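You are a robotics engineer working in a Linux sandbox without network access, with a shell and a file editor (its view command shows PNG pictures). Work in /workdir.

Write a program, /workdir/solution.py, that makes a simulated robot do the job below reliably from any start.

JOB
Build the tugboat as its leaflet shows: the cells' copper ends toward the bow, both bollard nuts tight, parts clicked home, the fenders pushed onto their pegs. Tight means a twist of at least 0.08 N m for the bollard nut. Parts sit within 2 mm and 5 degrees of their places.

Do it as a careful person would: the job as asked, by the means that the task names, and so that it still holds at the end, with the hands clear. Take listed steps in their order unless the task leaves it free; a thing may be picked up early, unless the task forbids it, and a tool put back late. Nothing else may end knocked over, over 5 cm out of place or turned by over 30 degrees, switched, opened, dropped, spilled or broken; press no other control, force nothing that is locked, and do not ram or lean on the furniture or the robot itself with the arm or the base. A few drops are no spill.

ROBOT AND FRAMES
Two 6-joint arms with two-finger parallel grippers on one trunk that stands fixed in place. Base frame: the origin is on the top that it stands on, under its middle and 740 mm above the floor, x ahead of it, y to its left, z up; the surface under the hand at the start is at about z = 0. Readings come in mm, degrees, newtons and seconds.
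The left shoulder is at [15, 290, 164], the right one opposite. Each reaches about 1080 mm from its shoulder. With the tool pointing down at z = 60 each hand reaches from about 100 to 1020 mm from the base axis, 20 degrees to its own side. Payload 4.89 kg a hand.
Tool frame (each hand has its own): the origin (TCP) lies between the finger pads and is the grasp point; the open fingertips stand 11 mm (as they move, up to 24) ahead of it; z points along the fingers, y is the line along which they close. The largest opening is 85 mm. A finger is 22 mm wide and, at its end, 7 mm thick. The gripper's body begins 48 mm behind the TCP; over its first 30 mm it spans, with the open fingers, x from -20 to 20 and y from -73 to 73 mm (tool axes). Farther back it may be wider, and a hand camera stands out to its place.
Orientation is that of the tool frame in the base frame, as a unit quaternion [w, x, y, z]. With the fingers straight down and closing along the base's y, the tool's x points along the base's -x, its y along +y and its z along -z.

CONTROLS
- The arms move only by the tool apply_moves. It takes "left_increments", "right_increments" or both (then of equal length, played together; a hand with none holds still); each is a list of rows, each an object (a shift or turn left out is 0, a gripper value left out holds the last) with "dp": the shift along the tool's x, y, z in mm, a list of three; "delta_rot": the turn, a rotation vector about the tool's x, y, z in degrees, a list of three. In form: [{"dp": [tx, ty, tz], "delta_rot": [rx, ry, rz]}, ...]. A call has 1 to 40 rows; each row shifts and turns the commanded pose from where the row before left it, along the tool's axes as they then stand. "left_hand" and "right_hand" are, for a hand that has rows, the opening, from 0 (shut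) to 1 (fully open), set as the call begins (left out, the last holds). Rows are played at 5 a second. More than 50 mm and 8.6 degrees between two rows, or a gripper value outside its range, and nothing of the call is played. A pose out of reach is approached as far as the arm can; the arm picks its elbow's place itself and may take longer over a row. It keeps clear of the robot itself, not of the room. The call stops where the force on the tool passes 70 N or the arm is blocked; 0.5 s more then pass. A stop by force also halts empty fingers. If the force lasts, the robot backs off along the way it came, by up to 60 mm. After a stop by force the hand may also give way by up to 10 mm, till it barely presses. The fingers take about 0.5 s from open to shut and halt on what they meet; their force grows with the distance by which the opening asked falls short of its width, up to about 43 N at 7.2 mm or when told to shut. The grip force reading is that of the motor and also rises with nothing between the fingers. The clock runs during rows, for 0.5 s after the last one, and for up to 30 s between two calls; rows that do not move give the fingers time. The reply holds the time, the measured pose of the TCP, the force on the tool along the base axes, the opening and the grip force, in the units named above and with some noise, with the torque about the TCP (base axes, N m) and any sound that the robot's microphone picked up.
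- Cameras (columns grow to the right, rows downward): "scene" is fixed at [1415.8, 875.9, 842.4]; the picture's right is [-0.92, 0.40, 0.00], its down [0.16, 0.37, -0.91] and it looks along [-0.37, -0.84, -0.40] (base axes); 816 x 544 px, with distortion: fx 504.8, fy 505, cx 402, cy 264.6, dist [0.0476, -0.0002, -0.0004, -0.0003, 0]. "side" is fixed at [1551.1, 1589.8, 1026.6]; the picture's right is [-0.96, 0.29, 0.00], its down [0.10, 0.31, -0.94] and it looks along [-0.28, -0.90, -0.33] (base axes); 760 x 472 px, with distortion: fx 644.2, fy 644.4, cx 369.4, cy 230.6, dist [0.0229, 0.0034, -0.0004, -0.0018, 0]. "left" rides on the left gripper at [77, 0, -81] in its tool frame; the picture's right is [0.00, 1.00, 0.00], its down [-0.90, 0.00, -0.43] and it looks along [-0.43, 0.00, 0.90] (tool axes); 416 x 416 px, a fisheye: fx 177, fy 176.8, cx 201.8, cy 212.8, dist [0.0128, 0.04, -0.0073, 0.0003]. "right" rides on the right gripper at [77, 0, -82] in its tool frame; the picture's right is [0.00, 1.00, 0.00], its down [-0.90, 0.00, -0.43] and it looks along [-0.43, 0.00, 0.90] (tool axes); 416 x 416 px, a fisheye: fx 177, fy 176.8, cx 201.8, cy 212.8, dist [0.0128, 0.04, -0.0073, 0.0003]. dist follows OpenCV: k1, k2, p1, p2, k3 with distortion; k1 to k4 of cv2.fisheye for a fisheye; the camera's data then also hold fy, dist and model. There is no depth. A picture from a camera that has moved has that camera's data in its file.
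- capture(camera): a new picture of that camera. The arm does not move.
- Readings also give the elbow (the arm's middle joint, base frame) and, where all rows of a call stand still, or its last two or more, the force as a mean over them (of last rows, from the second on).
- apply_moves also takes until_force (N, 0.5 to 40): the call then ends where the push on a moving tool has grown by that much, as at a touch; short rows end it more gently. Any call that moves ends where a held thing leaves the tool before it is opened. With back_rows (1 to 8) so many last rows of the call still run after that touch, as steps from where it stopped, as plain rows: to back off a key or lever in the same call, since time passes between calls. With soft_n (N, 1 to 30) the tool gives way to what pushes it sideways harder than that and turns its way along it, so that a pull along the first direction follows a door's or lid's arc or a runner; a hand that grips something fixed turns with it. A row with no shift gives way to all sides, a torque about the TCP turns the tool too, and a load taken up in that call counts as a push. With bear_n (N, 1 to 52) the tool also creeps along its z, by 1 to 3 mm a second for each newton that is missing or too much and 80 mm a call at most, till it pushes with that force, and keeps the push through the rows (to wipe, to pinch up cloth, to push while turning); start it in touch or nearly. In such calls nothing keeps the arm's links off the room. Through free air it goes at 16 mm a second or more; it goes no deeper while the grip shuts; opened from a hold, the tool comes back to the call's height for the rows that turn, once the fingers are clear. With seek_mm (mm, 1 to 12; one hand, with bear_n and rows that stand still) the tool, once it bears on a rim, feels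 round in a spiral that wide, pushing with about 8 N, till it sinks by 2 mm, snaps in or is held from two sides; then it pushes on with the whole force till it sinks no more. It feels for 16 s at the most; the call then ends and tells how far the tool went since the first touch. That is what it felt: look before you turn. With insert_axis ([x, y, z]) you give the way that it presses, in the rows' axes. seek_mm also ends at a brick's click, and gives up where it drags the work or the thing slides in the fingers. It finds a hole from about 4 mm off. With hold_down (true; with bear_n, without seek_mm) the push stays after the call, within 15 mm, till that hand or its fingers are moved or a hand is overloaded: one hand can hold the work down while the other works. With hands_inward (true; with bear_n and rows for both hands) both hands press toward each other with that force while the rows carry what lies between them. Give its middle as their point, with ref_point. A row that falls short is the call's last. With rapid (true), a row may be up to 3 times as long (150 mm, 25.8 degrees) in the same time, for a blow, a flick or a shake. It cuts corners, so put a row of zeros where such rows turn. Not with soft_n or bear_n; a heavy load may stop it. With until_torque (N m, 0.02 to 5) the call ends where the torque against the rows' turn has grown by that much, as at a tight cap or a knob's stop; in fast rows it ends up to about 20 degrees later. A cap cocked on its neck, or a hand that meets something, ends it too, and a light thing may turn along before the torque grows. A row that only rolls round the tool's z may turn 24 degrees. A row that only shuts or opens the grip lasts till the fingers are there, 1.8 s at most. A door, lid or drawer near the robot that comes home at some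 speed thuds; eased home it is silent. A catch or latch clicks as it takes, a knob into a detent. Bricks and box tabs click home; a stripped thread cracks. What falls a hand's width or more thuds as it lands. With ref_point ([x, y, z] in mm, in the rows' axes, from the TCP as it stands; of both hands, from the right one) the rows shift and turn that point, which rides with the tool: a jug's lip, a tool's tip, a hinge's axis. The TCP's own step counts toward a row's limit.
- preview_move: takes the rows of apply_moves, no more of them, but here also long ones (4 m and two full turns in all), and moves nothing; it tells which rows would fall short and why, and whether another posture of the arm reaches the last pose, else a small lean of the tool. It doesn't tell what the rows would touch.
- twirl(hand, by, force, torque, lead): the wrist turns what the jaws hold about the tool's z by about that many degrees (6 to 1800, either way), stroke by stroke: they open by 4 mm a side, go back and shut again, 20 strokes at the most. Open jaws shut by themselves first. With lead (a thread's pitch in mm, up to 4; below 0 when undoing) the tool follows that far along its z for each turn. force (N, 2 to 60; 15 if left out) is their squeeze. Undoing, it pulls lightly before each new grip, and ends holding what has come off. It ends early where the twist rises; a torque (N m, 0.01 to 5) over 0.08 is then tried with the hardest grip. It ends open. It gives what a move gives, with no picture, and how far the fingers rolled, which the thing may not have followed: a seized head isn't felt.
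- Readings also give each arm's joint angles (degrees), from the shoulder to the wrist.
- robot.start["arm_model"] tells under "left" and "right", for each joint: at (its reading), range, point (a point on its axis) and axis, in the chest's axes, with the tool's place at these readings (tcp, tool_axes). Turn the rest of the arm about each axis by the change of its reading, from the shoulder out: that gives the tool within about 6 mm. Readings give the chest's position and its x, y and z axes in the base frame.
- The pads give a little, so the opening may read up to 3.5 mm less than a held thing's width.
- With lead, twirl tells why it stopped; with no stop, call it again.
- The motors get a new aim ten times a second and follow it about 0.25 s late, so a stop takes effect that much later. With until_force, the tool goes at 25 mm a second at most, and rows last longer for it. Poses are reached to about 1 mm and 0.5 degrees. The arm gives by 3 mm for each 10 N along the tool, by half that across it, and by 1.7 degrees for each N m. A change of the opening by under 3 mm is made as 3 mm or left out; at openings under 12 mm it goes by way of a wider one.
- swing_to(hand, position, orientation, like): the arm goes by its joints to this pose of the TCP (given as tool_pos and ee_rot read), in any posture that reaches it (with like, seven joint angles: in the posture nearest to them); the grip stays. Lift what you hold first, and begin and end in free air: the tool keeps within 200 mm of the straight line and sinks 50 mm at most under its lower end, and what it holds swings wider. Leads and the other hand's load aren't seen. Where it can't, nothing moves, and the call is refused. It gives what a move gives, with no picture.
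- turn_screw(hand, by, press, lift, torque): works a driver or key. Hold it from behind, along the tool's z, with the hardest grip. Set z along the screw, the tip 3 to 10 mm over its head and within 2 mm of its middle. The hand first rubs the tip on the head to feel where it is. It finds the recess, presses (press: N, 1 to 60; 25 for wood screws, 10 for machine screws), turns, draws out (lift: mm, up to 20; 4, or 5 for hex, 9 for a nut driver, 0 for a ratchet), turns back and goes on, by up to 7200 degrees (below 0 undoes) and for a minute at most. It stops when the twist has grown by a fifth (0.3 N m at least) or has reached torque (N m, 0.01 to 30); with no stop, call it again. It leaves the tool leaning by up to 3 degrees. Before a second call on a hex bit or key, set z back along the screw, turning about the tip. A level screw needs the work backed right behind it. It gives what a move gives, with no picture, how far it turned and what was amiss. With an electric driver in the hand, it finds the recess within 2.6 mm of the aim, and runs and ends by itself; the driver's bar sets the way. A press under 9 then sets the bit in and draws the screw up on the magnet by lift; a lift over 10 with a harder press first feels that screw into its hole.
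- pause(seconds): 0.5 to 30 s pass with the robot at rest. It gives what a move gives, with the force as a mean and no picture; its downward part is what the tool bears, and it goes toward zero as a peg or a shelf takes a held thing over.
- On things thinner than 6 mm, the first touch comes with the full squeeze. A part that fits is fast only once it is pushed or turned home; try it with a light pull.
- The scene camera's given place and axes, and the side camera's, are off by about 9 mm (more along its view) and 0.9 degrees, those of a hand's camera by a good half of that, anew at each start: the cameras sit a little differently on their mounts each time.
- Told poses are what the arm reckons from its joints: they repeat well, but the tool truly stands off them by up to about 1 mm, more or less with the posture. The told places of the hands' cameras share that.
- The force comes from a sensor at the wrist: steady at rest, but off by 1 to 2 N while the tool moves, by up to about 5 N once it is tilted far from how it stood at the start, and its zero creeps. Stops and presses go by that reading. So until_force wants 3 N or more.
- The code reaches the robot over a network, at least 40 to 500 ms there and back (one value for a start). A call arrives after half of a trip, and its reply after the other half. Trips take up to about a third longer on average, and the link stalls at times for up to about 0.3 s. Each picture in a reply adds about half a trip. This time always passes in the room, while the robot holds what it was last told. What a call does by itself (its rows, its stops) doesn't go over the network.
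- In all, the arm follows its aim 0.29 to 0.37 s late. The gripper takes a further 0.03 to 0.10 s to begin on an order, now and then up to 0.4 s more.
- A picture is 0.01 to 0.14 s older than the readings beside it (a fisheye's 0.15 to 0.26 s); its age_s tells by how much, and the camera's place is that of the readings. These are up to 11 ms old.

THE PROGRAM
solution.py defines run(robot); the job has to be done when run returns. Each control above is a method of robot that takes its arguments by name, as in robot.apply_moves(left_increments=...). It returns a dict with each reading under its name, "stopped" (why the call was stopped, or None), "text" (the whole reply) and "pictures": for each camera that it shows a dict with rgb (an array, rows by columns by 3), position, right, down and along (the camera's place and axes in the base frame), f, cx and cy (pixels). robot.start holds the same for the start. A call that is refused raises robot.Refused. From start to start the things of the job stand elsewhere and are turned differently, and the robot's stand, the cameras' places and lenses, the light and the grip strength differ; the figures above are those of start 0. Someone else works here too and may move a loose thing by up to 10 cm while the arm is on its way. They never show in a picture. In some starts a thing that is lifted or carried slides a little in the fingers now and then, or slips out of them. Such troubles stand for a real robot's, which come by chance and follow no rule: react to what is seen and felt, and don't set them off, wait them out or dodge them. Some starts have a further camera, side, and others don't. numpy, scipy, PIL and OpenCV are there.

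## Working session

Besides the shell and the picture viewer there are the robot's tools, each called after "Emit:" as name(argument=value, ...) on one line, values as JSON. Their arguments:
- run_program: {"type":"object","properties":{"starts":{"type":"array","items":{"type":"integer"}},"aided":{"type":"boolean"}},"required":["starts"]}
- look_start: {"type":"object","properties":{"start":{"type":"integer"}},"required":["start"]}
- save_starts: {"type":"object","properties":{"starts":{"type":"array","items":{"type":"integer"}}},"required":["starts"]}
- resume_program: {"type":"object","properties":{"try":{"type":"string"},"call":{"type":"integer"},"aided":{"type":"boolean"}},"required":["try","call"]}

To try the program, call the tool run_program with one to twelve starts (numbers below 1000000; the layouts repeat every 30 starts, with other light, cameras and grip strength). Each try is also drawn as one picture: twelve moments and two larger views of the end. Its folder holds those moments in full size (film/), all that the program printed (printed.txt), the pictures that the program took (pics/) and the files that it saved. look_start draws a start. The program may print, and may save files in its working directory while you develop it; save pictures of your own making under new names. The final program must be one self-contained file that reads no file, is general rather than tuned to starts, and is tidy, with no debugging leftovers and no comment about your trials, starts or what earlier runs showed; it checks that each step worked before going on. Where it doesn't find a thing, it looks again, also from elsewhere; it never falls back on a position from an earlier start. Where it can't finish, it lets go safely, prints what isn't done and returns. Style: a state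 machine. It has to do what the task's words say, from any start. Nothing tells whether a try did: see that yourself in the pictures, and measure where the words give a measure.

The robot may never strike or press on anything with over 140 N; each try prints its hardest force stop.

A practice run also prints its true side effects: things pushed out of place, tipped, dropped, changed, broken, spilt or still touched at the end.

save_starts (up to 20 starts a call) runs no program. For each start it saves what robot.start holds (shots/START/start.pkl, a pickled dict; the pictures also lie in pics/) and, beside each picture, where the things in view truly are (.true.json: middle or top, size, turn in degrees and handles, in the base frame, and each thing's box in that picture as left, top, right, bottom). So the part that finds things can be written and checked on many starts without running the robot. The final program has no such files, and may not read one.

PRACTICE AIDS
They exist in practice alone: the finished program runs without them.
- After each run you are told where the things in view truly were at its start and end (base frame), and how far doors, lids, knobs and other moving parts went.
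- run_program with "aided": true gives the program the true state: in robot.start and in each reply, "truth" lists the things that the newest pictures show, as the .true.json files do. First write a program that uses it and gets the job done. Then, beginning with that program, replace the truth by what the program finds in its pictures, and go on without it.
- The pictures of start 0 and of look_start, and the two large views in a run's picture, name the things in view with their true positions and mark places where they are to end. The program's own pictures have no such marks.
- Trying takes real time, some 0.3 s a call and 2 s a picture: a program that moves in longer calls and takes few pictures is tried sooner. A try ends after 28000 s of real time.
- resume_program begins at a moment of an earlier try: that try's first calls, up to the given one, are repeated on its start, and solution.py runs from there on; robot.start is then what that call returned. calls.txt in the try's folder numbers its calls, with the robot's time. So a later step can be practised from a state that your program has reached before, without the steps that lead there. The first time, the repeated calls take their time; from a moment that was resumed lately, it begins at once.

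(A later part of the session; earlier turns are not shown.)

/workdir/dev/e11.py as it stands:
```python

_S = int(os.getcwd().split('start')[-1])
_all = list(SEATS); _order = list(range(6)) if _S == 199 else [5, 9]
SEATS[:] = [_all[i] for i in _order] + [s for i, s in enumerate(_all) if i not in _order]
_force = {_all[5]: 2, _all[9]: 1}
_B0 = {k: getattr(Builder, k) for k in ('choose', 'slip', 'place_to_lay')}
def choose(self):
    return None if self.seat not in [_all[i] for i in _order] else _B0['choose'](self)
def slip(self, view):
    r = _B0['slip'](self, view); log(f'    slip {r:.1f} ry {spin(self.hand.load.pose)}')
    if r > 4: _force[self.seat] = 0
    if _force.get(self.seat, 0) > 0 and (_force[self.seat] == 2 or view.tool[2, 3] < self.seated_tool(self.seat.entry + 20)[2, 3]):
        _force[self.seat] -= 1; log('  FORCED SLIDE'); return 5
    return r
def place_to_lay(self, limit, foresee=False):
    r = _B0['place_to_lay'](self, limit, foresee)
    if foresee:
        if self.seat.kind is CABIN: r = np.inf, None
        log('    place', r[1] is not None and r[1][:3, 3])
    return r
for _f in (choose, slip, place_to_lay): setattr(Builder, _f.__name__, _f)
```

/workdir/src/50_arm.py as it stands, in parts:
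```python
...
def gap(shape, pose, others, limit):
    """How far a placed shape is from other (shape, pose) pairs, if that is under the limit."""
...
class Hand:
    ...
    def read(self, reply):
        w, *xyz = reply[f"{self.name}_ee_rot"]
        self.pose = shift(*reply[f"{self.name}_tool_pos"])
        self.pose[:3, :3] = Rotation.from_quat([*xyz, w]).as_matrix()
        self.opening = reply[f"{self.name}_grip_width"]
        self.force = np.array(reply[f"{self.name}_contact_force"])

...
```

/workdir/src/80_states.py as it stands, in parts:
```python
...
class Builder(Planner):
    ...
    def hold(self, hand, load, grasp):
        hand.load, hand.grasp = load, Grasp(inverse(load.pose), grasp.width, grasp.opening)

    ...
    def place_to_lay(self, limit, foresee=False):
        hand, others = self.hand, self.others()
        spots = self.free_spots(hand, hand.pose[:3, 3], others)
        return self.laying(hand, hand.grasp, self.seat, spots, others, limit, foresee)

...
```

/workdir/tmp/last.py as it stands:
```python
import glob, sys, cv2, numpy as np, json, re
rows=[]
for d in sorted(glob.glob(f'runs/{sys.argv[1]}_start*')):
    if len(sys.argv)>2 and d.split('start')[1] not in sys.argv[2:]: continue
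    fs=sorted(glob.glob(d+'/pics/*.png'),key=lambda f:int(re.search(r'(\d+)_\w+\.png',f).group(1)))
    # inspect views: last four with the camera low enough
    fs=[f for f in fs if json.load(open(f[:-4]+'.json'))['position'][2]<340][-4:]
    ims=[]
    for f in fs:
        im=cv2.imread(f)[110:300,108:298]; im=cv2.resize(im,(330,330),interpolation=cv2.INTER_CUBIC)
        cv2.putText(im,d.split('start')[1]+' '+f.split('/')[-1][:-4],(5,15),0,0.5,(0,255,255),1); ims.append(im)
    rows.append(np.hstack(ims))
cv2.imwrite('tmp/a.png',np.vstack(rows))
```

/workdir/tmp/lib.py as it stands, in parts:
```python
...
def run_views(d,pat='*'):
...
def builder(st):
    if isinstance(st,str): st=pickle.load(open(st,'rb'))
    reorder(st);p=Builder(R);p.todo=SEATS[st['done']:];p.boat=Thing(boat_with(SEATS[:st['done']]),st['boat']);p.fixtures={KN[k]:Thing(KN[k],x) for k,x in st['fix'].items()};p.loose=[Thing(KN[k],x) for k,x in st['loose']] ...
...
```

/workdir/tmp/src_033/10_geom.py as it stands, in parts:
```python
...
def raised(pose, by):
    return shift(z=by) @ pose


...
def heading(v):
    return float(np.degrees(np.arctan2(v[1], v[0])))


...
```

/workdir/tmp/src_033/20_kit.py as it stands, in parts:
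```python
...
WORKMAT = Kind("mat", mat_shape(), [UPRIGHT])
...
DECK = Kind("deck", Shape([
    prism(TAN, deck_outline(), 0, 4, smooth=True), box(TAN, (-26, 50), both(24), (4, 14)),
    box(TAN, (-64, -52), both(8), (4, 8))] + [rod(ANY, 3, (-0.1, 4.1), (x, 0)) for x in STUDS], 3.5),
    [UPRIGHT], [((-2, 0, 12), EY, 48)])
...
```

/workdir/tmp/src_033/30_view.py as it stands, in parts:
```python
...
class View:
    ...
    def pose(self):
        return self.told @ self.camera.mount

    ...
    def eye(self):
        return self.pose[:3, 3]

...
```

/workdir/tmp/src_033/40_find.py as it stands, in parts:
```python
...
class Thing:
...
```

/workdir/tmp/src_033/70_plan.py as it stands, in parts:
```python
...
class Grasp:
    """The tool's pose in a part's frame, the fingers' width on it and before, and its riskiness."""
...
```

Emit:
run_program(starts=[199,2,7,13,26], aided=true)

```text
start 199: the program ran to its end; ended at 1037 s after 450 calls; force stops 0; side effects: none; picture: runs/034_start199/film.png
truly, at the start (base frame, mm): ballast slug middle [628.0, -377.0, 20.0], turned 117.0 degrees; ballast slug middle [575.0, -449.0, 10.0], turned 174.0 degrees; tugboat deck middle [610.0, -110.0, 26.0], turned 90.0 degrees; tire fender middle [459.0, -366.0, 27.0], turned 90.0 degrees; tire fender middle [459.0, -306.0, 27.0], turned 90.0 degrees; tire fender middle [411.0, -366.0, 27.0], turned 90.0 degrees; tire fender middle [411.0, -306.0, 27.0], turned 90.0 degrees; boat motor middle [627.0, -254.0, 17.0], turned -174.0 degrees; green cell middle [554.0, -291.0, 16.0], turned -12.0 degrees; green cell middle [658.0, -328.0, 16.0], turned -164.0 degrees; bollard nut middle [556.0, 239.0, 9.0], turned -169.0 degrees; bollard nut middle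 [631.0, 70.0, 18.0], turned 111.0 degrees; tugboat cabin middle [385.0, 163.0, 29.0], turned 104.0 degrees; tow winch middle [690.0, 51.0, 14.0], turned 0.0 degrees; wheelhouse middle [513.0, 119.0, 26.0], turned 104.0 degrees; smokestack middle [585.0, 53.0, 31.0], turned 90.0 degrees
truly, at the end (base frame, mm): ballast slug middle [466.0, -69.0, 26.0], turned 10.0 degrees; ballast slug middle [466.0, -37.0, 26.0], turned 75.0 degrees; tugboat deck middle [465.0, -104.0, 58.0], turned 89.0 degrees; tire fender middle [460.0, -365.0, 27.0], turned 90.0 degrees; tire fender middle [460.0, -305.0, 27.0], turned 90.0 degrees; tire fender middle [412.0, -365.0, 27.0], turned 90.0 degrees; tire fender middle [412.0, -305.0, 27.0], turned 90.0 degrees; boat motor middle [464.0, -178.0, 29.0], turned 88.0 degrees; green cell middle [450.0, -121.0, 28.0], turned 89.0 degrees; green cell middle [480.0, -122.0, 28.0], turned 89.0 degrees; bollard nut middle [556.0, 239.0, 9.0], turned -169.0 degrees; bollard nut middle [632.0, 71.0, 18.0], turned 111.0 degrees; tugboat cabin middle [386.0, 164.0, 29.0], turned 104.0 degrees; tow winch middle [691.0, 52.0, 14.0], turned 0.0 degrees; wheelhouse middle [514.0, 120.0, 26.0], turned 104.0 degrees; smokestack middle [586.0, 54.0, 31.0], turned 90.0 degrees
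Not fitted: bow nut, stern nut, winch, cabin, smokestack, wheelhouse, stack ring, roof, mast, forward starboard fender, aft starboard fender, forward port fender, aft port fender
troubles {} MB 273

start 2: the program ran to its end; ended at 490 s after 246 calls; force stops 0; side effects: none; picture: runs/034_start2/film.png
truly, at the start (base frame, mm): ballast slug middle [570.0, -429.0, 20.0], turned -44.0 degrees; ballast slug middle [665.0, -428.0, 20.0], turned 48.0 degrees; tugboat deck middle [610.0, -110.0, 26.0], turned 90.0 degrees; tire fender middle [459.0, -366.0, 27.0], turned 90.0 degrees; tire fender middle [459.0, -306.0, 27.0], turned 90.0 degrees; tire fender middle [411.0, -366.0, 27.0], turned 90.0 degrees; tire fender middle [411.0, -306.0, 27.0], turned 90.0 degrees; boat motor middle [624.0, -384.0, 17.0], turned -99.0 degrees; green cell middle [356.0, -444.0, 7.0], turned 169.0 degrees; green cell middle [519.0, -318.0, 16.0], turned 147.0 degrees; bollard nut middle [451.0, 209.0, 18.0], turned -109.0 degrees; bollard nut middle [631.0, 191.0, 18.0], turned 48.0 degrees; tugboat cabin middle [420.0, 105.0, 29.0], turned 90.0 degrees; tow winch middle [693.0, 72.0, 10.0], turned 162.0 degrees; wheelhouse middle [527.0, 45.0, 26.0], turned 4.0 degrees; smokestack middle [613.0, 42.0, 22.0], turned -156.0 degrees
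truly, at the end (base frame, mm): ballast slug middle [570.0, -429.0, 20.0], turned -44.0 degrees; ballast slug middle [665.0, -428.0, 20.0], turned 48.0 degrees; tugboat deck middle [460.0, -109.0, 58.0], turned 90.0 degrees; tire fender middle [459.0, -366.0, 27.0], turned 90.0 degrees; tire fender middle [459.0, -306.0, 27.0], turned 90.0 degrees; tire fender middle [411.0, -366.0, 27.0], turned 90.0 degrees; tire fender middle [411.0, -306.0, 27.0], turned 90.0 degrees; boat motor middle [624.0, -384.0, 17.0], turned -99.0 degrees; green cell middle [356.0, -444.0, 7.0], turned 169.0 degrees; green cell middle [519.0, -318.0, 16.0], turned 147.0 degrees; bollard nut middle [451.0, 209.0, 18.0], turned -109.0 degrees; bollard nut middle [631.0, 191.0, 18.0], turned 48.0 degrees; tugboat cabin middle [460.0, -97.0, 75.0], turned 90.0 degrees; tow winch middle [693.0, 72.0, 10.0], turned 162.0 degrees; wheelhouse middle [527.0, 45.0, 26.0], turned 4.0 degrees; smokestack middle [613.0, 42.0, 22.0], turned -156.0 degrees
Setback (pick): the deck slipped out of the fingers.
Not fitted: forward slug, aft slug, port cell, starboard cell, motor, bow nut, stern nut, winch, smokestack, wheelhouse, stack ring, roof, mast, forward starboard fender, aft starboard fender, forward port fender, aft port fender
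troubles {'0pick': 1} MB 243

start 7: the program ran to its end; ended at 490 s after 261 calls; force stops 0; side effects: none; picture: runs/034_start7/film.png
truly, at the start (base frame, mm): ballast slug middle [624.0, -275.0, 20.0], turned -52.0 degrees; ballast slug middle [697.0, -236.0, 10.0], turned 84.0 degrees; tugboat deck middle [610.0, 40.0, 26.0], turned 90.0 degrees; tire fender middle [459.0, -216.0, 27.0], turned 90.0 degrees; tire fender middle [459.0, -156.0, 27.0], turned 90.0 degrees; tire fender middle [411.0, -216.0, 27.0], turned 90.0 degrees; tire fender middle [411.0, -156.0, 27.0], turned 90.0 degrees; boat motor middle [363.0, -288.0, 13.0], turned 31.0 degrees; green cell middle [519.0, -138.0, 16.0], turned -84.0 degrees; green cell middle [528.0, -268.0, 16.0], turned 26.0 degrees; bollard nut middle [655.0, 262.0, 18.0], turned 90.0 degrees; bollard nut middle [695.0, 348.0, 9.0], turned 97.0 degrees; tugboat cabin middle [420.0, 269.0, 29.0], turned 147.0 degrees; tow winch middle [641.0, 208.0, 19.0], turned -157.0 degrees; wheelhouse middle [508.0, 212.0, 26.0], turned 90.0 degrees; smokestack middle [564.0, 202.0, 22.0], turned -171.0 degrees
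truly, at the end (base frame, mm): ballast slug middle [624.0, -275.0, 20.0], turned -52.0 degrees; ballast slug middle [697.0, -236.0, 10.0], turned 84.0 degrees; tugboat deck middle [457.0, 40.0, 58.0], turned 90.0 degrees; tire fender middle [459.0, -216.0, 27.0], turned 90.0 degrees; tire fender middle [459.0, -156.0, 27.0], turned 90.0 degrees; tire fender middle [411.0, -216.0, 27.0], turned 90.0 degrees; tire fender middle [411.0, -156.0, 27.0], turned 90.0 degrees; boat motor middle [364.0, -289.0, 13.0], turned 31.0 degrees; green cell middle [520.0, -138.0, 16.0], turned -84.0 degrees; green cell middle [529.0, -268.0, 16.0], turned 26.0 degrees; bollard nut middle [655.0, 262.0, 18.0], turned 90.0 degrees; bollard nut middle [695.0, 348.0, 9.0], turned 97.0 degrees; tugboat cabin middle [457.0, 52.0, 75.0], turned 90.0 degrees; tow winch middle [642.0, 207.0, 19.0], turned -157.0 degrees; wheelhouse middle [508.0, 212.0, 26.0], turned 90.0 degrees; smokestack middle [565.0, 202.0, 22.0], turned -171.0 degrees
Setback (align): the deck slipped out of the fingers.
Not fitted: forward slug, aft slug, port cell, starboard cell, motor, bow nut, stern nut, winch, smokestack, wheelhouse, stack ring, roof, mast, forward starboard fender, aft starboard fender, forward port fender, aft port fender
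troubles {'0align': 1} MB 271

start 13: the program ran to its end; ended at 451 s after 228 calls; force stops 0; side effects: none; picture: runs/034_start13/film.png
truly, at the start (base frame, mm): ballast slug middle [584.0, -176.0, 20.0], turned 88.0 degrees; ballast slug middle [508.0, -353.0, 10.0], turned 172.0 degrees; tugboat deck middle [610.0, -10.0, 26.0], turned 90.0 degrees; tire fender middle [459.0, -266.0, 27.0], turned 90.0 degrees; tire fender middle [459.0, -206.0, 27.0], turned 90.0 degrees; tire fender middle [411.0, -266.0, 27.0], turned 90.0 degrees; tire fender middle [411.0, -206.0, 27.0], turned 90.0 degrees; boat motor middle [371.0, -351.0, 10.0], turned 8.0 degrees; green cell middle [632.0, -250.0, 16.0], turned 179.0 degrees; green cell middle [642.0, -311.0, 16.0], turned 73.0 degrees; bollard nut middle [593.0, 301.0, 18.0], turned 81.0 degrees; bollard nut middle [437.0, 309.0, 18.0], turned -18.0 degrees; tugboat cabin middle [426.0, 245.0, 29.0], turned 2.0 degrees; tow winch middle [633.0, 262.0, 19.0], turned -76.0 degrees; wheelhouse middle [508.0, 162.0, 26.0], turned 90.0 degrees; smokestack middle [650.0, 345.0, 13.0], turned 95.0 degrees
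truly, at the end (base frame, mm): ballast slug middle [584.0, -176.0, 20.0], turned 88.0 degrees; ballast slug middle [508.0, -353.0, 10.0], turned 172.0 degrees; tugboat deck middle [461.0, -10.0, 58.0], turned 90.0 degrees; tire fender middle [459.0, -266.0, 27.0], turned 90.0 degrees; tire fender middle [459.0, -206.0, 27.0], turned 90.0 degrees; tire fender middle [411.0, -266.0, 27.0], turned 90.0 degrees; tire fender middle [411.0, -206.0, 27.0], turned 90.0 degrees; boat motor middle [371.0, -351.0, 10.0], turned 8.0 degrees; green cell middle [632.0, -250.0, 16.0], turned 179.0 degrees; green cell middle [642.0, -311.0, 16.0], turned 73.0 degrees; bollard nut middle [593.0, 301.0, 18.0], turned 81.0 degrees; bollard nut middle [437.0, 309.0, 18.0], turned -18.0 degrees; tugboat cabin middle [461.0, 2.0, 75.0], turned 90.0 degrees; tow winch middle [634.0, 262.0, 19.0], turned -76.0 degrees; wheelhouse middle [508.0, 162.0, 26.0], turned 90.0 degrees; smokestack middle [650.0, 345.0, 13.0], turned 95.0 degrees
Not fitted: forward slug, aft slug, port cell, starboard cell, motor, bow nut, stern nut, winch, smokestack, wheelhouse, stack ring, roof, mast, forward starboard fender, aft starboard fender, forward port fender, aft port fender
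troubles {} MB 270

start 26: the program ran to its end; ended at 586 s after 274 calls; force stops 0; side effects: none; picture: runs/034_start26/film.png
truly, at the start (base frame, mm): ballast slug middle [533.0, -255.0, 20.0], turned -15.0 degrees; ballast slug middle [579.0, -372.0, 20.0], turned 118.0 degrees; tugboat deck middle [610.0, -60.0, 26.0], turned 90.0 degrees; tire fender middle [459.0, -316.0, 27.0], turned 90.0 degrees; tire fender middle [459.0, -256.0, 27.0], turned 90.0 degrees; tire fender middle [411.0, -316.0, 27.0], turned 90.0 degrees; tire fender middle [411.0, -256.0, 27.0], turned 90.0 degrees; boat motor middle [526.0, -385.0, 15.0], turned -151.0 degrees; green cell middle [493.0, -412.0, 7.0], turned 53.0 degrees; green cell middle [695.0, -339.0, 12.0], turned -158.0 degrees; bollard nut middle [572.0, 119.0, 18.0], turned 92.0 degrees; bollard nut middle [673.0, 123.0, 18.0], turned 171.0 degrees; tugboat cabin middle [419.0, 209.0, 29.0], turned -132.0 degrees; tow winch middle [621.0, 261.0, 17.0], turned 46.0 degrees; wheelhouse middle [503.0, 104.0, 26.0], turned 173.0 degrees; smokestack middle [528.0, 254.0, 22.0], turned -53.0 degrees
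truly, at the end (base frame, mm): ballast slug middle [533.0, -255.0, 20.0], turned -15.0 degrees; ballast slug middle [579.0, -372.0, 20.0], turned 118.0 degrees; tugboat deck middle [461.0, -60.0, 58.0], turned 89.0 degrees; tire fender middle [459.0, -316.0, 27.0], turned 90.0 degrees; tire fender middle [459.0, -256.0, 27.0], turned 90.0 degrees; tire fender middle [411.0, -316.0, 27.0], turned 90.0 degrees; tire fender middle [411.0, -256.0, 27.0], turned 90.0 degrees; boat motor middle [526.0, -386.0, 15.0], turned -152.0 degrees; green cell middle [493.0, -412.0, 7.0], turned 53.0 degrees; green cell middle [695.0, -339.0, 12.0], turned -157.0 degrees; bollard nut middle [572.0, 119.0, 18.0], turned 92.0 degrees; bollard nut middle [673.0, 123.0, 18.0], turned 171.0 degrees; tugboat cabin middle [461.0, -48.0, 75.0], turned 89.0 degrees; tow winch middle [621.0, 261.0, 17.0], turned 46.0 degrees; wheelhouse middle [503.0, 104.0, 26.0], turned 173.0 degrees; smokestack middle [528.0, 253.0, 22.0], turned -53.0 degrees
Not fitted: forward slug, aft slug, port cell, starboard cell, motor, bow nut, stern nut, winch, smokestack, wheelhouse, stack ring, roof, mast, forward starboard fender, aft starboard fender, forward port fender, aft port fender
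troubles {} MB 278
```

```bash
cd /workdir; for s in 199 2 7 13 26; do echo "#### $s"; sed -n '/== .* deck/,$p' runs/034_start$s/trace.txt | grep -v -E "^    (grip|ease|bear)" | cut -c1-190 | head -48; done
```

```text
#### 199
== 5 deck call 352 t808
  examine>pick v94 cpu4 deck [ 610.8 -111.4   25.9] up [-0.0, 0.01, 1.0] dtrue [0.2 1.4 0.1] tilt 0
    feel6 r at [ 611.1 -111.4   45.1] F[ 0.2  0.2 -0.3] w60.1  
  pick>route v97 cpu0 r tilt 1 yaw -90 load [ 0.5  0.  19.3] ry [180.   0.  -0.]
    slip 0.0 ry [180.    0.   -0.3]
  FORCED SLIDE
  align>lay_down v98 cpu0 r tilt 0 yaw -91 load [ 0.5  0.  19.3] slip 0.02/0.81 [0.1 0.  0.5] [ 0.  0. -0.] boat [ 463.  -104.5] 89.3 dtrue [1.7 0.7 0.3]
    place False
    feel3.5 r at [ 610.8 -112.    45.2] F[-0.3 -0.4  0.9] w47.9 row 6 (right hand): TOUCH 
  lay_down>examine v99 cpu0 
  examine>pick v99 cpu4 deck [ 610.7 -111.5   26. ] up [-0.0, 0.01, 1.0] dtrue [0.3 1.5 0. ] tilt 0
    feel6 r at [ 611.2 -111.3   45.4] F[-0.4 -1.   0.7] w60.1  
  pick>route v102 cpu0 r tilt 1 yaw 90 load [-0.1  0.  19.8] ry [  0. 180.   0.]
    slip 0.0 ry [  0.  179.8  -0. ]
    slip 0.0 ry [  0.  179.8  -0. ]
  FORCED SLIDE
  align>lay_down v103 cpu2 r tilt 0 yaw 90 load [-0.1  0.  19.8] slip 0.02/0.91 [ 0.1 -0.   0.4] [ 0.  -0.2 -0. ] boat [ 462.9 -104.6] 89.3 dtrue [-1.3  0.1  0.2]
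    place False
    feel3.5 r at [ 610.8 -111.    46.2] F[-1.2 -0.7  0.9] w47.9 row 6 (right hand): TOUCH 
  lay_down>examine v105 cpu0 
  examine>pick v105 cpu4 deck [ 610.9 -111.4   26.1] up [-0.0, 0.01, 1.0] dtrue [ 0.1  1.4 -0.1] tilt 0
    feel6 r at [ 611.6 -111.5   45.8] F[-0.3 -1.   1.2] w60.1  
  pick>route v108 cpu1 r tilt 1 yaw 90 load [-0.3  0.  20.2] ry [  0. 180.   0.]
    slip 0.0 ry [ -0.  179.9  -0. ]
    slip 0.0 ry [ -0.  179.9  -0. ]
  align>insert v109 cpu3 r tilt 0 yaw 89 load [-0.3  0.  20.2] slip 0.02/0.87 [0.1 0.  0.2] [-0.  -0.1 -0. ] boat [ 463.1 -104.7] 89.2 dtrue [-1.4 -0.5  0.1]
    feel4.0 r err [0.2 0.1 0.9] F[-0.2 -1.2  1.2] w47.9 row 6 (right hand): TOUCH 
  insert>check v111 cpu0 
  check>judge v111 cpu1 off [-0.  -0.  -0.3] 0.98 free [-0.1 -0.  -0.2] ang 0 0.98 boat [ 463.9 -104.6] 89.0 true [ 1.3 -0.1  0. ]
    feel4.0 r at [ 464.  -106.1   88.4] F[-0.7 -0.6  1.2] w0.0 row 7 (right hand): TOUCH 
  press>check v113 cpu0 
  check>judge v113 cpu1 off [-0.  -0.  -0.2] 0.97 free [-0.2 -0.1  0.1] ang 0 0.98 boat [ 464.7 -104.3] 88.8 true [ 2.  -0.3  0. ]
  set_down>None v115 cpu0 
    feel4.0 l at [211.2 220.7 135.9] F[1.2 0.3 0.9] w0.0  
    feel25 l at [225.   63.1 137.1] F[0.9 0.1 0.2] w0.0  
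    feel25 l at [229.4   8.1 136.3] F[1.4 0.9 0.3] w0.0  
  put_leaflet_back>None v115 cpu0 leaflet [ 306.8 -201.2] 6.6
  withdraw>None v117 cpu0 
#### 2
== 0 deck call 71 t119
  examine>pick v32 cpu5 deck [ 609.3 -111.9   26. ] up [-0.0, 0.0, 1.0] dtrue [0.7 1.9 0. ] tilt 0
    feel6 l at [ 609.  -112.5   45.7] F[-0.4 -0.2 -0.1] w60.5  
    go l at [ 609.  -112.4   70.7] F[-0.2  0.3 -0.5] w0.0 row 5 (left hand): the held thing left the tool; the commanded pose is now the measured one 
  pick TROUBLE Slipped('the deck slipped out of the fingers') t177 v35
  recover>hunt v36 cpu0 
  hunt>examine v36 cpu2 deck [ 608.7 -112.6   26.3] up [0.01, -0.02, 1.0] dtrue [ 0.3  2.6 -0.3] tilt 0
  examine>pick v40 cpu4 deck [ 608.9 -111.8   25.8] up [0.0, -0.0, 1.0] dtrue [0.1 1.8 0.2] tilt 0
    feel6 l at [ 608.6 -112.1   45.6] F[-0.2  0.3  0.7] w60.5  
  pick>route v43 cpu0 l tilt 0 yaw 90 load [-0.   0.  20.2] ry [  -0. -180.   -0.]
    slip 0.0 ry [   0.  -179.7    0. ]
  FORCED SLIDE
  align>lay_down v44 cpu0 l tilt 0 yaw 90 load [-0.  -0.  20.2] slip 0.01/0.78 [-0.  -0.   0.8] [-0.   0.3 -0. ] boat [ 458.8 -110.2] 90.1 dtrue [-1.8 -0.1  0.1]
    place False
    feel3.5 l at [ 609.5 -112.    46.8] F[-0.8 -0.9  0.1] w47.9 row 6 (left hand): TOUCH 
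  lay_down>examine v45 cpu0 
  examine>pick v45 cpu4 deck [ 608.9 -112.1   26.1] up [-0.0, 0.0, 1.0] dtrue [ 0.1  2.1 -0.1] tilt 0
    feel6 l at [ 609.2 -112.2   45.6] F[-0.3 -0.4  0.3] w59.9  
  pick>route v48 cpu1 l tilt 0 yaw 90 load [-0.2  0.  19.9] ry [  -0. -180.   -0.]
    slip 0.0 ry [   0.  -179.6    0. ]
    slip 0.0 ry [   0.  -179.6    0. ]
  FORCED SLIDE
  align>lay_down v49 cpu1 l tilt 0 yaw 90 load [-0.2  0.  19.9] slip 0.03/0.76 [0.6 0.  1.1] [-0.  -0.1  0. ] boat [ 458.  -110.5] 90.1 dtrue [-1.6 -0.1  0. ]
    place False
    feel3.5 l at [ 609.5 -112.7   45.9] F[-0.4 -0.6  0.8] w47.9 row 6 (left hand): TOUCH 
  lay_down>examine v51 cpu0 
  examine>pick v51 cpu4 deck [ 608.7 -112.8   26. ] up [0.0, 0.0, 1.0] dtrue [ 0.3  1.8 -0. ] tilt 0
    feel6 l at [ 608.8 -113.6   45. ] F[-0.6 -0.5  0.4] w59.9  
  pick>route v54 cpu1 l tilt 0 yaw -90 load [ 0.   0.  19.5] ry [180.   0.   1.]
    slip 0.0 ry [-180.    -0.    -0.6]
    slip 0.0 ry [-180.     0.    -0.6]
  align>insert v55 cpu2 l tilt 0 yaw -90 load [ 0.  -0.  19.5] slip 0.05/0.83 [0.4 0.  1.4] [ 0. -0.  0.] boat [ 458.6 -110.2] 90.1 dtrue [2.7 0.1 0.1]
    feel4.0 l err [-1.1 -0.6 13. ] F[0.4 0.5 1. ] w47.9 row 4 (left hand): TOUCH 
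  insert>check v57 cpu0 
  check>judge v57 cpu1 off [ 0.   0.  -0.3] 0.93 free [-0.1 -0.1  0. ] ang 1 0.94 boat [ 458.9 -110.7] 90.2 true [ 1.5  0.9 -0.1]
    feel4.0 r at [ 458.7 -112.5   89.6] F[ 0.1 -0.2  0.7] w0.0 row 7 (right hand): TOUCH 
  press>check v59 cpu0 
  check>judge v59 cpu1 off [ 0.1  0.  -0.1] 0.94 free [ 0.1 -0.1  0.1] ang 1 0.94 boat [ 459.6 -110.5] 90.1 true [ 2.2  0.6 -0.1]
== 1 cabin call 181 t358
  examine>pick v61 cpu7 cabin [419.5 104.7  29. ] up [0.0, -0.0, 1.0] dtrue [ 0.5  0.3 -0. ] tilt 0
    feel6 l at [418.9 104.5  37.6] F[ 0.4 -0.6  0.9] w68.0  
  pick>route v64 cpu1 l tilt 0 yaw 90 load [ 0.3  0.  10. ] ry [  0. 180.   0.]
    slip 0.0 ry [  0.  179.8   0. ]
    slip 0.0 ry [  0.  179.8   0. ]
  FORCED SLIDE
  align>lay_down v65 cpu1 l tilt 0 yaw 90 load [ 0.3  0.  10. ] slip 0.05/0.40 [-0.6  0.   0.7] [ 0. -0.  0.] boat [ 458.3 -109.9] 90.1 dtrue [-0.7  0.1 -0.7]
    place False
    feel3.5 l at [419.6 104.3  39.2] F[ 0.2 -0.6  0.7] w56.0 row 6 (left hand): TOUCH 
#### 7
== 0 deck call 79 t118
  examine>pick v36 cpu5 deck [609.2  38.5  25.7] up [0.0, 0.0, 1.0] dtrue [0.8 1.5 0.3] tilt 0
    feel6 l at [609.7  38.1  45.4] F[ 0.2 -0.2  0.5] w60.5  
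  pick>route v39 cpu0 l tilt 0 yaw -90 load [ 0.3  0.  20.2] ry [180.   0.  -0.]
    slip 0.0 ry [-180.   -0.    0.]
  FORCED SLIDE
  align>lay_down v40 cpu0 l tilt 0 yaw -90 load [ 0.3  0.  20.2] slip 0.02/0.89 [-0.2 -0.   0.2] [0.  0.1 0. ] boat [458.5  40.3] 90.1 dtrue [ 1.4 -0.2 -0.4]
    place [614.2 -75.2   9.1]
    feel3.5 l at [615.9 -75.7  35.9] F[-0.9  1.   2.6] w48.0  
  lay_down>examine v41 cpu0 
  examine>pick v41 cpu5 deck [616.6 -75.5  16.3] up [0.0, -0.01, 1.0] dtrue [-2.6 -0.5 -0.3] tilt 0
    feel6 r at [616.5 -75.4  35.9] F[-0.4  0.9  0. ] w60.5  
  pick>route v44 cpu0 r tilt 0 yaw -180 load [ 0.2  0.  19.7] ry [  0. 180.   0.]
    go r at [569.1  39.5 147. ] F[-0.5 -0.1 -0.3] w0.0 row 13 (right hand): the held thing left the tool; the commanded pose is now the measured one {'heard': 'thud'}
  align TROUBLE Slipped('the deck slipped out of the fingers') t229 v45
  recover>hunt v45 cpu0 
  hunt>examine v45 cpu2 deck [572.9  36.8  24.7] up [0.01, -0.13, 0.99] dtrue [-0.9  2.2  0.3] tilt 10
  examine>pick v49 cpu5 deck [572.5  37.7  24.8] up [0.01, -0.14, 0.99] dtrue [-0.5  1.3  0.2] tilt 10
    feel6 l at [568.9  36.5  44.6] F[ 0.  -0.1  0.9] w60.2  
  pick>route v52 cpu1 l tilt 8 yaw 87 load [-0.2  0.  20. ] ry [  -0. -180.   -0.]
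    slip 0.0 ry [  -0. -180.    0.]
    slip 0.0 ry [  -0. -180.   -0.]
  FORCED SLIDE
  align>lay_down v53 cpu1 l tilt 0 yaw 90 load [-0.2  0.  20. ] slip 0.03/0.87 [-0.   0.   0.4] [-0.  0.  0.] boat [457.5  40.3] 89.8 dtrue [-1.4  0.3 -0.3]
    place False
    feel3.5 l at [609.3  38.1  47.3] F[-0.2 -0.1  1.2] w48.3 row 6 (left hand): TOUCH 
  lay_down>examine v55 cpu0 
  examine>pick v55 cpu4 deck [608.3  38.4  25.9] up [0.0, 0.01, 1.0] dtrue [0.7 1.6 0.1] tilt 0
    feel6 l at [608.7  37.1  45.9] F[ 0.  -0.2  0.4] w60.2  
  pick>route v58 cpu0 l tilt 0 yaw -90 load [ 0.2  0.  19.7] ry [180.   0.  -0.]
    slip 0.0 ry [-180.    -0.     0.1]
    slip 0.0 ry [-180.     0.     0.1]
  align>insert v59 cpu2 l tilt 0 yaw -90 load [ 0.2 -0.  19.7] slip 0.01/0.92 [ 0.1 -0.   0.9] [ 0.   0.1 -0. ] boat [457.1  40.3] 90.0 dtrue [ 1.2  0.3 -0.1]
    feel4.0 l err [ 0.2  0.6 14.2] F[ 0.1 -0.3  0.1] w48.0 row 4 (left hand): TOUCH 
  insert>check v61 cpu0 
  check>judge v61 cpu1 off [ 0.   0.  -0.4] 1.00 free [-0.1  0.  -0.4] ang 0 1.00 boat [456.1  40.5] 90.0 true [ 1.3 -0.9 -0.2]
    feel4.0 l at [456.3  39.   88.7] F[ 0.2 -0.3  1.7] w0.0 row 7 (left hand): TOUCH 
  press>check v63 cpu0 
  check>judge v63 cpu1 off [ 0.   0.  -0.5] 1.00 free [-0.1  0.  -0.4] ang 0 1.00 boat [456.7  40. ] 90.0 true [ 1.7 -1.3 -0.2]
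== 1 cabin call 203 t373
  examine>pick v65 cpu7 cabin [419.6 269.1  29. ] up [0.0, 0.0, 1.0] dtrue [ 0.4 -0.1 -0. ] tilt 0
    feel6 l at [420.1 269.   38.5] F[ 0.  -0.1  0.5] w68.5  
  pick>route v68 cpu1 l tilt 0 yaw 147 load [-0.1  0.   9.7] ry [  -0. -180.   -0.]
    slip 0.0 ry [  -0.  -179.9   -0. ]
    slip 0.0 ry [  -0.  -179.9   -0. ]
  FORCED SLIDE
  align>lay_down v69 cpu1 l tilt 0 yaw 90 load [-0.1  0.   9.7] slip 0.04/0.47 [-0.7  0.   0.6] [-0.  -0.2  0. ] boat [457.6  40. ] 89.7 dtrue [-0.2  0.2 -0.3]
    place False
#### 13
== 0 deck call 79 t124
  examine>pick v36 cpu5 deck [610.7 -12.4  26.3] up [0.0, 0.0, 1.0] dtrue [-0.7  2.4 -0.3] tilt 0
    feel6 l at [609.1 -12.8  45.6] F[-0.1 -0.3  0.1] w60.4  
  pick>route v39 cpu1 l tilt 0 yaw 90 load [ 0.1  0.  19.7] ry [  -0. -180.   -0.]
    slip 0.0 ry [  -0.  -179.8   -0. ]
  FORCED SLIDE
  align>lay_down v40 cpu0 l tilt 0 yaw 90 load [ 0.1  0.  19.7] slip 0.09/0.74 [-0.3  0.   1.7] [0. 0. 0.] boat [458.7 -10.4] 90.2 dtrue [-2.3 -0.3  0.4]
    place False
    feel3.5 l at [609.9 -12.5  46.2] F[-0.4  0.1  0.8] w48.0 row 6 (left hand): TOUCH 
  lay_down>examine v41 cpu0 
  examine>pick v41 cpu4 deck [609.5 -12.1  25.8] up [0.0, 0.0, 1.0] dtrue [0.5 2.1 0.2] tilt 0
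    feel6 l at [610.2 -12.9  45.1] F[-0.1 -0.3  0.1] w60.0  
  pick>route v44 cpu0 l tilt 0 yaw -90 load [ 0.4  0.  19.5] ry [180.   0.   0.]
    slip 0.0 ry [-180.    -0.    -0.4]
    slip 0.0 ry [-180.    -0.    -0.4]
  FORCED SLIDE
  align>lay_down v45 cpu1 l tilt 0 yaw -90 load [ 0.4 -0.  19.5] slip 0.03/0.95 [ 0.4 -0.   0.1] [ 0.  0. -0.] boat [458.5 -10.5] 90.2 dtrue [ 3.1  0.1 -0.9]
    place False
    feel3.5 l at [610.1 -12.2  45.6] F[-0.6 -0.1  0.3] w48.0 row 6 (left hand): TOUCH 
  lay_down>examine v47 cpu0 
  examine>pick v47 cpu4 deck [609.9 -11.   25.7] up [-0.0, 0.0, 1.0] dtrue [0.1 2.  0.3] tilt 0
    feel6 r at [610.8 -11.9  45.5] F[-0.1 -0.2  1.2] w60.4  
  pick>route v50 cpu1 r tilt 0 yaw -90 load [ 0.3  0.  20. ] ry [180.   0.   0.]
    slip 0.0 ry [180.   -0.    0.2]
    slip 0.0 ry [-180.     0.    -0.2]
  align>insert v51 cpu3 r tilt 0 yaw -90 load [ 0.3  0.  20. ] slip 0.01/0.91 [ 0.3  0.  -0.5] [ 0.   0.4 -0. ] boat [459.5 -10.9] 90.3 dtrue [ 2.5 -0.8 -0.2]
    feel4.0 r err [ 0.3  0.4 12.8] F[-0.1  1.2 -1.2] w48.0 row 4 (right hand): TOUCH 
  insert>check v53 cpu0 
  check>judge v53 cpu1 off [-0.1 -0.  -0.2] 0.97 free [-0.2 -0.1 -0.1] ang 0 0.97 boat [460.2 -10.7] 90.0 true [ 2.4  1.2 -0.4]
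    feel4.0 r at [460.2 -12.5  89.2] F[0.1 0.6 1.3] w0.0 row 7 (right hand): TOUCH 
  press>check v55 cpu0 
  check>judge v55 cpu1 off [-0.1  0.  -0.6] 0.96 free [-0.3  0.1 -0.6] ang 0 0.96 boat [460.9 -10.2] 90.1 true [ 1.9  0.9 -0.4]
== 1 cabin call 166 t318
  examine>pick v57 cpu8 cabin [425.9 244.6  29. ] up [-0.0, -0.0, 1.0] dtrue [0.1 0.4 0. ] tilt 0
    feel6 l at [426.  244.4  38.7] F[-0.7 -0.3 -0.1] w68.0  
  pick>route v60 cpu1 l tilt 0 yaw 2 load [-0.2  0.   9.6] ry [  -0. -180.   -0.]
    slip 0.0 ry [   0. -180.   -0.]
    slip 0.0 ry [   0. -180.    0.]
  FORCED SLIDE
  align>lay_down v61 cpu1 l tilt 0 yaw 90 load [-0.2 -0.   9.6] slip 0.06/0.32 [-1.  -0.   1.4] [-0.   0.1  0. ] boat [460.2  -9.7] 89.9 dtrue [-0.2  0.5  0.2]
    place False
    feel3.5 l at [426.  245.1  38.6] F[-0.5  0.1  0.2] w56.0 row 6 (left hand): TOUCH 
  lay_down>examine v63 cpu4 
  examine>pick v63 cpu7 cabin [426.4 244.7  29. ] up [-0.0, -0.0, 1.0] dtrue [ 0.6  0.3 -0. ] tilt 0
    feel6 r at [428.  245.2  37.7] F[0.7 1.4 0.9] w68.4  
  pick>route v66 cpu1 r tilt 0 yaw 3 load [-1.1  0.   9.6] ry [  0. 180.   0.]
    slip 0.0 ry [  0.  179.9  -0. ]
    slip 0.0 ry [  0.  179.9  -0. ]
#### 26
== 0 deck call 79 t141
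  examine>pick v36 cpu4 deck [609.8 -61.   26.4] up [0.0, 0.01, 1.0] dtrue [ 0.2  1.  -0.4] tilt 0
    feel6 r at [610.8 -61.4  46.3] F[ 0.   0.  -0.6] w60.5  
  pick>route v39 cpu0 r tilt 1 yaw 90 load [-0.5  0.  19.9] ry [  0. 180.   0.]
    slip 0.0 ry [ -0.  179.8  -0. ]
  FORCED SLIDE
  align>lay_down v40 cpu0 r tilt 0 yaw 90 load [-0.5 -0.  19.9] slip 0.01/0.89 [ 0.7  0.  -0. ] [ 0.  -0.5 -0. ] boat [457.7 -59.2] 90.1 dtrue [-1.  -0.7  0.2]
    place False
    feel3.5 r at [610.1 -61.5  46.4] F[-0.5 -0.5 -0.7] w48.0 row 6 (right hand): TOUCH 
  lay_down>examine v41 cpu0 
  examine>pick v41 cpu5 deck [609.9 -61.5  26.7] up [-0.0, 0.01, 1.0] dtrue [ 0.1  1.5 -0.7] tilt 0
    feel6 r at [610.3 -61.7  46.7] F[-0.9  0.2 -1.1] w60.0  
  pick>route v44 cpu0 r tilt 0 yaw -90 load [-0.   0.  20.1] ry [180.   0.   0.]
    slip 0.0 ry [-180.    -0.    -0.2]
    slip 0.0 ry [-180.    -0.    -0.2]
  FORCED SLIDE
  align>lay_down v45 cpu1 r tilt 0 yaw -90 load [-0.  -0.  20.1] slip 0.00/0.97 [ 0.2  0.  -0.1] [0. 0. 0.] boat [458.3 -59.3] 90.1 dtrue [ 1.3 -0.4  0.1]
    place [ 603.1 -175.9    9.1]
    feel3.5 r at [ 606.8 -175.9   50.1] F[ 0.4  1.  -2.2] w48.0 row 4 (right hand): TOUCH 
  lay_down>lay_down v47 cpu0 
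    place False
    feel3.5 r at [611.  -61.3  59. ] F[ 0.5  0.5 -0.7] w48.0 row 4 (right hand): TOUCH 
  lay_down>lay_down v47 cpu0 
    place False
    feel3.5 r at [609.9 -61.1  60. ] F[ 0.1 -0.1 -2.1] w48.0 row 4 (right hand): TOUCH 
  lay_down>examine v47 cpu0 
  examine>pick v47 cpu4 deck [609.7 -57.4  26.7] up [0.0, 0.01, 1.0] dtrue [ 0.3  0.4 -0.7] tilt 0
    feel6 l at [610.4 -57.6  46.3] F[ 0.1 -0.4 -0.4] w60.5  
  pick>route v50 cpu0 l tilt 1 yaw 90 load [-0.5  0.  20. ] ry [  -0. -180.   -0.]
    slip 0.0 ry [   0.  -179.9    0. ]
    slip 0.0 ry [  -0.  -179.9    0. ]
  align>insert v51 cpu2 l tilt 0 yaw 90 load [-0.5  0.  20. ] slip 0.07/0.90 [0.4 0.  1.7] [-0.   0.4  0. ] boat [458.6 -59.4] 89.7 dtrue [0.1 0.3 0.7]
    feel4.0 l err [-0.1  0.5 13. ] F[ 0.1 -0.2 -1.8] w48.0 row 4 (left hand): TOUCH 
  insert>check v53 cpu0 
  check>judge v53 cpu1 off [ 0.1 -0.  -0. ] 0.99 free [ 0.1 -0.1  0.2] ang 1 0.99 boat [459.2 -59.7] 89.4 true [ 1.5  0.2 -0.3]
    feel4.0 l at [459.3 -61.7  88.7] F[ 0.4 -1.1  0.7] w0.0 row 7 (left hand): TOUCH 
  press>check v55 cpu0 
  check>judge v55 cpu1 off [0.1 0.  0.1] 0.99 free [ 0.  -0.1  0.3] ang 0 0.99 boat [460.  -60.2] 89.4 true [ 1.  -0.1 -0.3]
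== 1 cabin call 174 t362
  survey>choose v57 cpu90 
== 1 cabin call 211 t408
  examine>pick v75 cpu7 cabin [419.7 209.4  29. ] up [0.0, 0.0, 1.0] dtrue [-0.7 -0.4  0. ] tilt 0
    feel6 l at [419.8 209.3  38.7] F[ 0.6 -0.4 -1. ] w68.4  
  pick>route v78 cpu1 l tilt 0 yaw -132 load [-0.2  0.   9.2] ry [  -0. -180.   -0.]
    slip 0.0 ry [   0.  -179.9    0. ]
    slip 0.0 ry [  -0.  -179.9    0. ]
  FORCED SLIDE
  align>lay_down v79 cpu1 l tilt 0 yaw 90 load [-0.2 -0.   9.2] slip 0.20/0.32 [-1.4  0.  -0.5] [ 0.  -0.6 -0. ] boat [460.2 -60. ] 89.3 dtrue [-0.9  0.  -0.4]
```

```bash
cd /workdir && cat tmp/t12.py; sed -n 1,60p tmp/lib.py; ls runs/034_start26 | sed -n 40,60p
```

```text
exec(open('tmp/lib.py').read())
# replay a state offline on stored views: t12.py RUN STATE FIRSTVIEW NVIEWS [code]
d,state,i,n=sys.argv[1],sys.argv[2],int(sys.argv[3]),int(sys.argv[4])
V=[run_views(d,f'{k:03d}*')[0] for k in range(i,i+n)];p=builder(V[0].state);k=p.seat.kind
p.close_ups=lambda *a,**kw:V;p.look=lambda *a,**kw:V;p.hand=p.right
aim=np.mean([carry(v.tool,(5,0,45)) for v in V],axis=0)
c=[t for t in p.loose if t.kind is k];p.part=min(c,key=lambda t:np.linalg.norm(t.middle-aim)) if c else None
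if len(sys.argv)>5: exec(sys.argv[5])
t0=time.process_time();nx=getattr(p,state)()
tr=[t for t in V[0].truth or [] if t['name'].endswith(k.name)]
print(d,[v.name for v in V][0],'->',nx.__name__,'cpu %.0f'%(time.process_time()-t0),p.part and (p.part.kind.name,p.part.middle.round(1),'yaw %.0f'%heading(p.part.pose[:2,0]),p.part.pose[2,:3].round(2),'share %.2f'%rate(p.part.kind,p.part.pose,V,p.others(p.part))[1]),'proud',p.proud,'TRUE',[(t['centre'],t['yaw'],t['tilt']) for t in tr])
import sys,pickle,glob,os,time
SRC=sorted(glob.glob('/workdir/src/*.py'))
exec(compile(''.join(open(f).read() for f in SRC),'solution','exec'))
from PIL import Image
np.set_printoptions(suppress=True,precision=2,linewidth=160)
def sheet(ims,cols,path):
    ims=list(ims)
    while len(ims)%cols: ims.append(np.zeros_like(ims[0]))
    Image.fromarray(np.vstack([np.hstack(ims[i:i+cols]) for i in range(0,len(ims),cols)])).save(path)
def load(pat,cam):
    V=[]
    for f in sorted(glob.glob(pat)):
        p=pickle.load(open(f,'rb'));T=shift(*p['tool'][0]);T[:3,:3]=p['tool'][1]
        v=View(p,cam,T,p['width']);v.name=f;v.truth=p.get('truth');V.append(v)
    return V
def crop(v,Tg,span,n,items=(),g=1.0,text=None):
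    Tg=np.array(Tg,float);a=unit(Tg-v.eye);r=v.pose[:3,0]-a*(a@v.pose[:3,0])
    r=unit(r);d=np.cross(a,r);s=span/n
    jj,ii=np.meshgrid(np.arange(n)-n/2,np.arange(n)-n/2)
    uv=v.pixels(Tg+jj[...,None]*r*s+ii[...,None]*d*s).astype(np.float32)
    im=cv2.remap(v.rgb,uv,None,cv2.INTER_CUBIC);im=(255*(im/255)**g).astype(np.uint8).copy()
    for sh,T in items:
        o=Outline(sh,T,v);W=o.points-v.eye
        W=W*((np.linalg.norm(Tg-v.eye))/(W@a))[:,None]+v.eye-Tg
        for (x,y),c in zip(np.column_stack([W@r,W@d])/s+n/2,o.contrast):
            if abs(x)<3000 and abs(y)<3000: cv2.circle(im,(int(x*8),int(y*8)),7,(255,0,255) if c else (0,255,255),-1,cv2.LINE_AA,3)
    if text: cv2.putText(im,text,(2,12),0,0.42,(255,255,0),1,cv2.LINE_AA)
    return im
def overlay(v,items,k=2):
    im=cv2.resize(v.rgb,None,fx=k,fy=k,interpolation=cv2.INTER_CUBIC)
    for sh,T in items:
        o=Outline(sh,T,v)
        for (x,y),c in zip((o.uv+.5)*k-.5,o.contrast): cv2.circle(im,(int(x*8),int(y*8)),5,(255,0,255) if c else (0,255,255),-1,cv2.LINE_AA,3)
    return im
def named(truth,n): return [t for t in truth if n in t['name']]
def run_views(d,pat='*'):
    fs=sorted(glob.glob(f'runs/{d}/v*.pkl'));cam={}
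    for h in 'lr':
        g=[f for f in fs if os.path.basename(f)[5]==h]
        if g: st=pickle.load(open(g[-1],'rb'))['state'];cam[h]=Camera(st['mount'],st['cast'])
    V=[]
    for f in sorted(glob.glob(f'runs/{d}/v{pat}.pkl')):
        v=load(f,cam[os.path.basename(f)[5]])[0];v.state=pickle.load(open(f,'rb'))['state'];v.name=os.path.basename(f)[:-4];V.append(v)
    return V
KN={k.name:k for k in [k for g in ALIKE for k in g]+[WORKMAT,BENCHTOP,LEAFLET]}
class R: start=pickle.load(open('/workdir/shots/0/start.pkl','rb'))
def reorder(st):
    if 'order' in st: SEATS.sort(key=lambda s:st['order'].index(s.name))
def builder(st):
    if isinstance(st,str): st=pickle.load(open(st,'rb'))
    reorder(st);p=Builder(R);p.todo=SEATS[st['done']:];p.boat=Thing(boat_with(SEATS[:st['done']]),st['boat']);p.fixtures={KN[k]:Thing(KN[k],x) for k,x in st['fix'].items()};p.loose=[Thing(KN[k],x) for k,x in st['loose']];p.fitted=st.get('fitted');return p
def which(p,h,T):
    po=h.posture(T)
    if po is None: return 'no posture'
    b=po[1];g=from_board(carry(inverse(p.fixtures[LEAFLET].pose),b[:,:3]))-b[:,3];k=g.argmin()
    return f'roll {po[0]:.0f} gap {g[k]:.0f} ball {k} {b[k].round()} armgap {p.arm_gap(h,T,0.1):.0f}'
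v029_l_survey.pkl
v030_l_survey.pkl
v031_l_survey.pkl
v032_l_survey.pkl
v033_l_survey.pkl
v034_l_survey.pkl
v035_l_survey.pkl
v036_r_examine.pkl
v037_r_examine.pkl
v038_r_examine.pkl
v039_r_pick.pkl
v040_r_align.pkl
v041_r_examine.pkl
v042_r_examine.pkl
v043_r_examine.pkl
v044_r_pick.pkl
v045_r_align.pkl
v046_r_align.pkl
v047_r_examine.pkl
v048_r_examine.pkl
v049_r_examine.pkl
```

```bash
cd /workdir && export OMP_NUM_THREADS=1 OPENBLAS_NUM_THREADS=1 && cat > tmp/t20.py <<'E'
exec(open('tmp/lib.py').read())
v=run_views('034_start26','046*')[0];p=builder(v.state);h=p.hand=p.right;h.pose=v.tool;h.opening=48
p.hold(h,Thing(DECK,v.state['load'][1]),Grasp(np.eye(4),48,60));p.laid=1
t0=time.process_time();c,pose=p.place_to_lay(np.inf,True);print(c,time.process_time()-t0)
if pose is not None:
    print(pose[:3,3],heading(pose[:2,0]))
    for by in (0,6,12,20,28,34,45):
        print(by,[(t.kind.name,round(float(gap(DECK.shape,raised(pose,by),[t.placed],8)),1)) for t in [p.boat,p.fixtures[WORKMAT],*p.loose] if gap(DECK.shape,raised(pose,by),[t.placed],8)<8])
E
timeout 300 python tmp/t20.py
```

```text
24.606642274144242 0.37398862099999997
[ 603.1  -175.91    9.1 ] 180.0
0 [('boat', 6.9), ('mat', 0.0)]
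6 [('boat', 6.0), ('mat', 6.0)]
12 [('boat', 5.0)]
20 [('boat', 3.4)]
28 [('boat', 2.0)]
34 [('boat', 1.1)]
45 [('boat', 2.8)]
```

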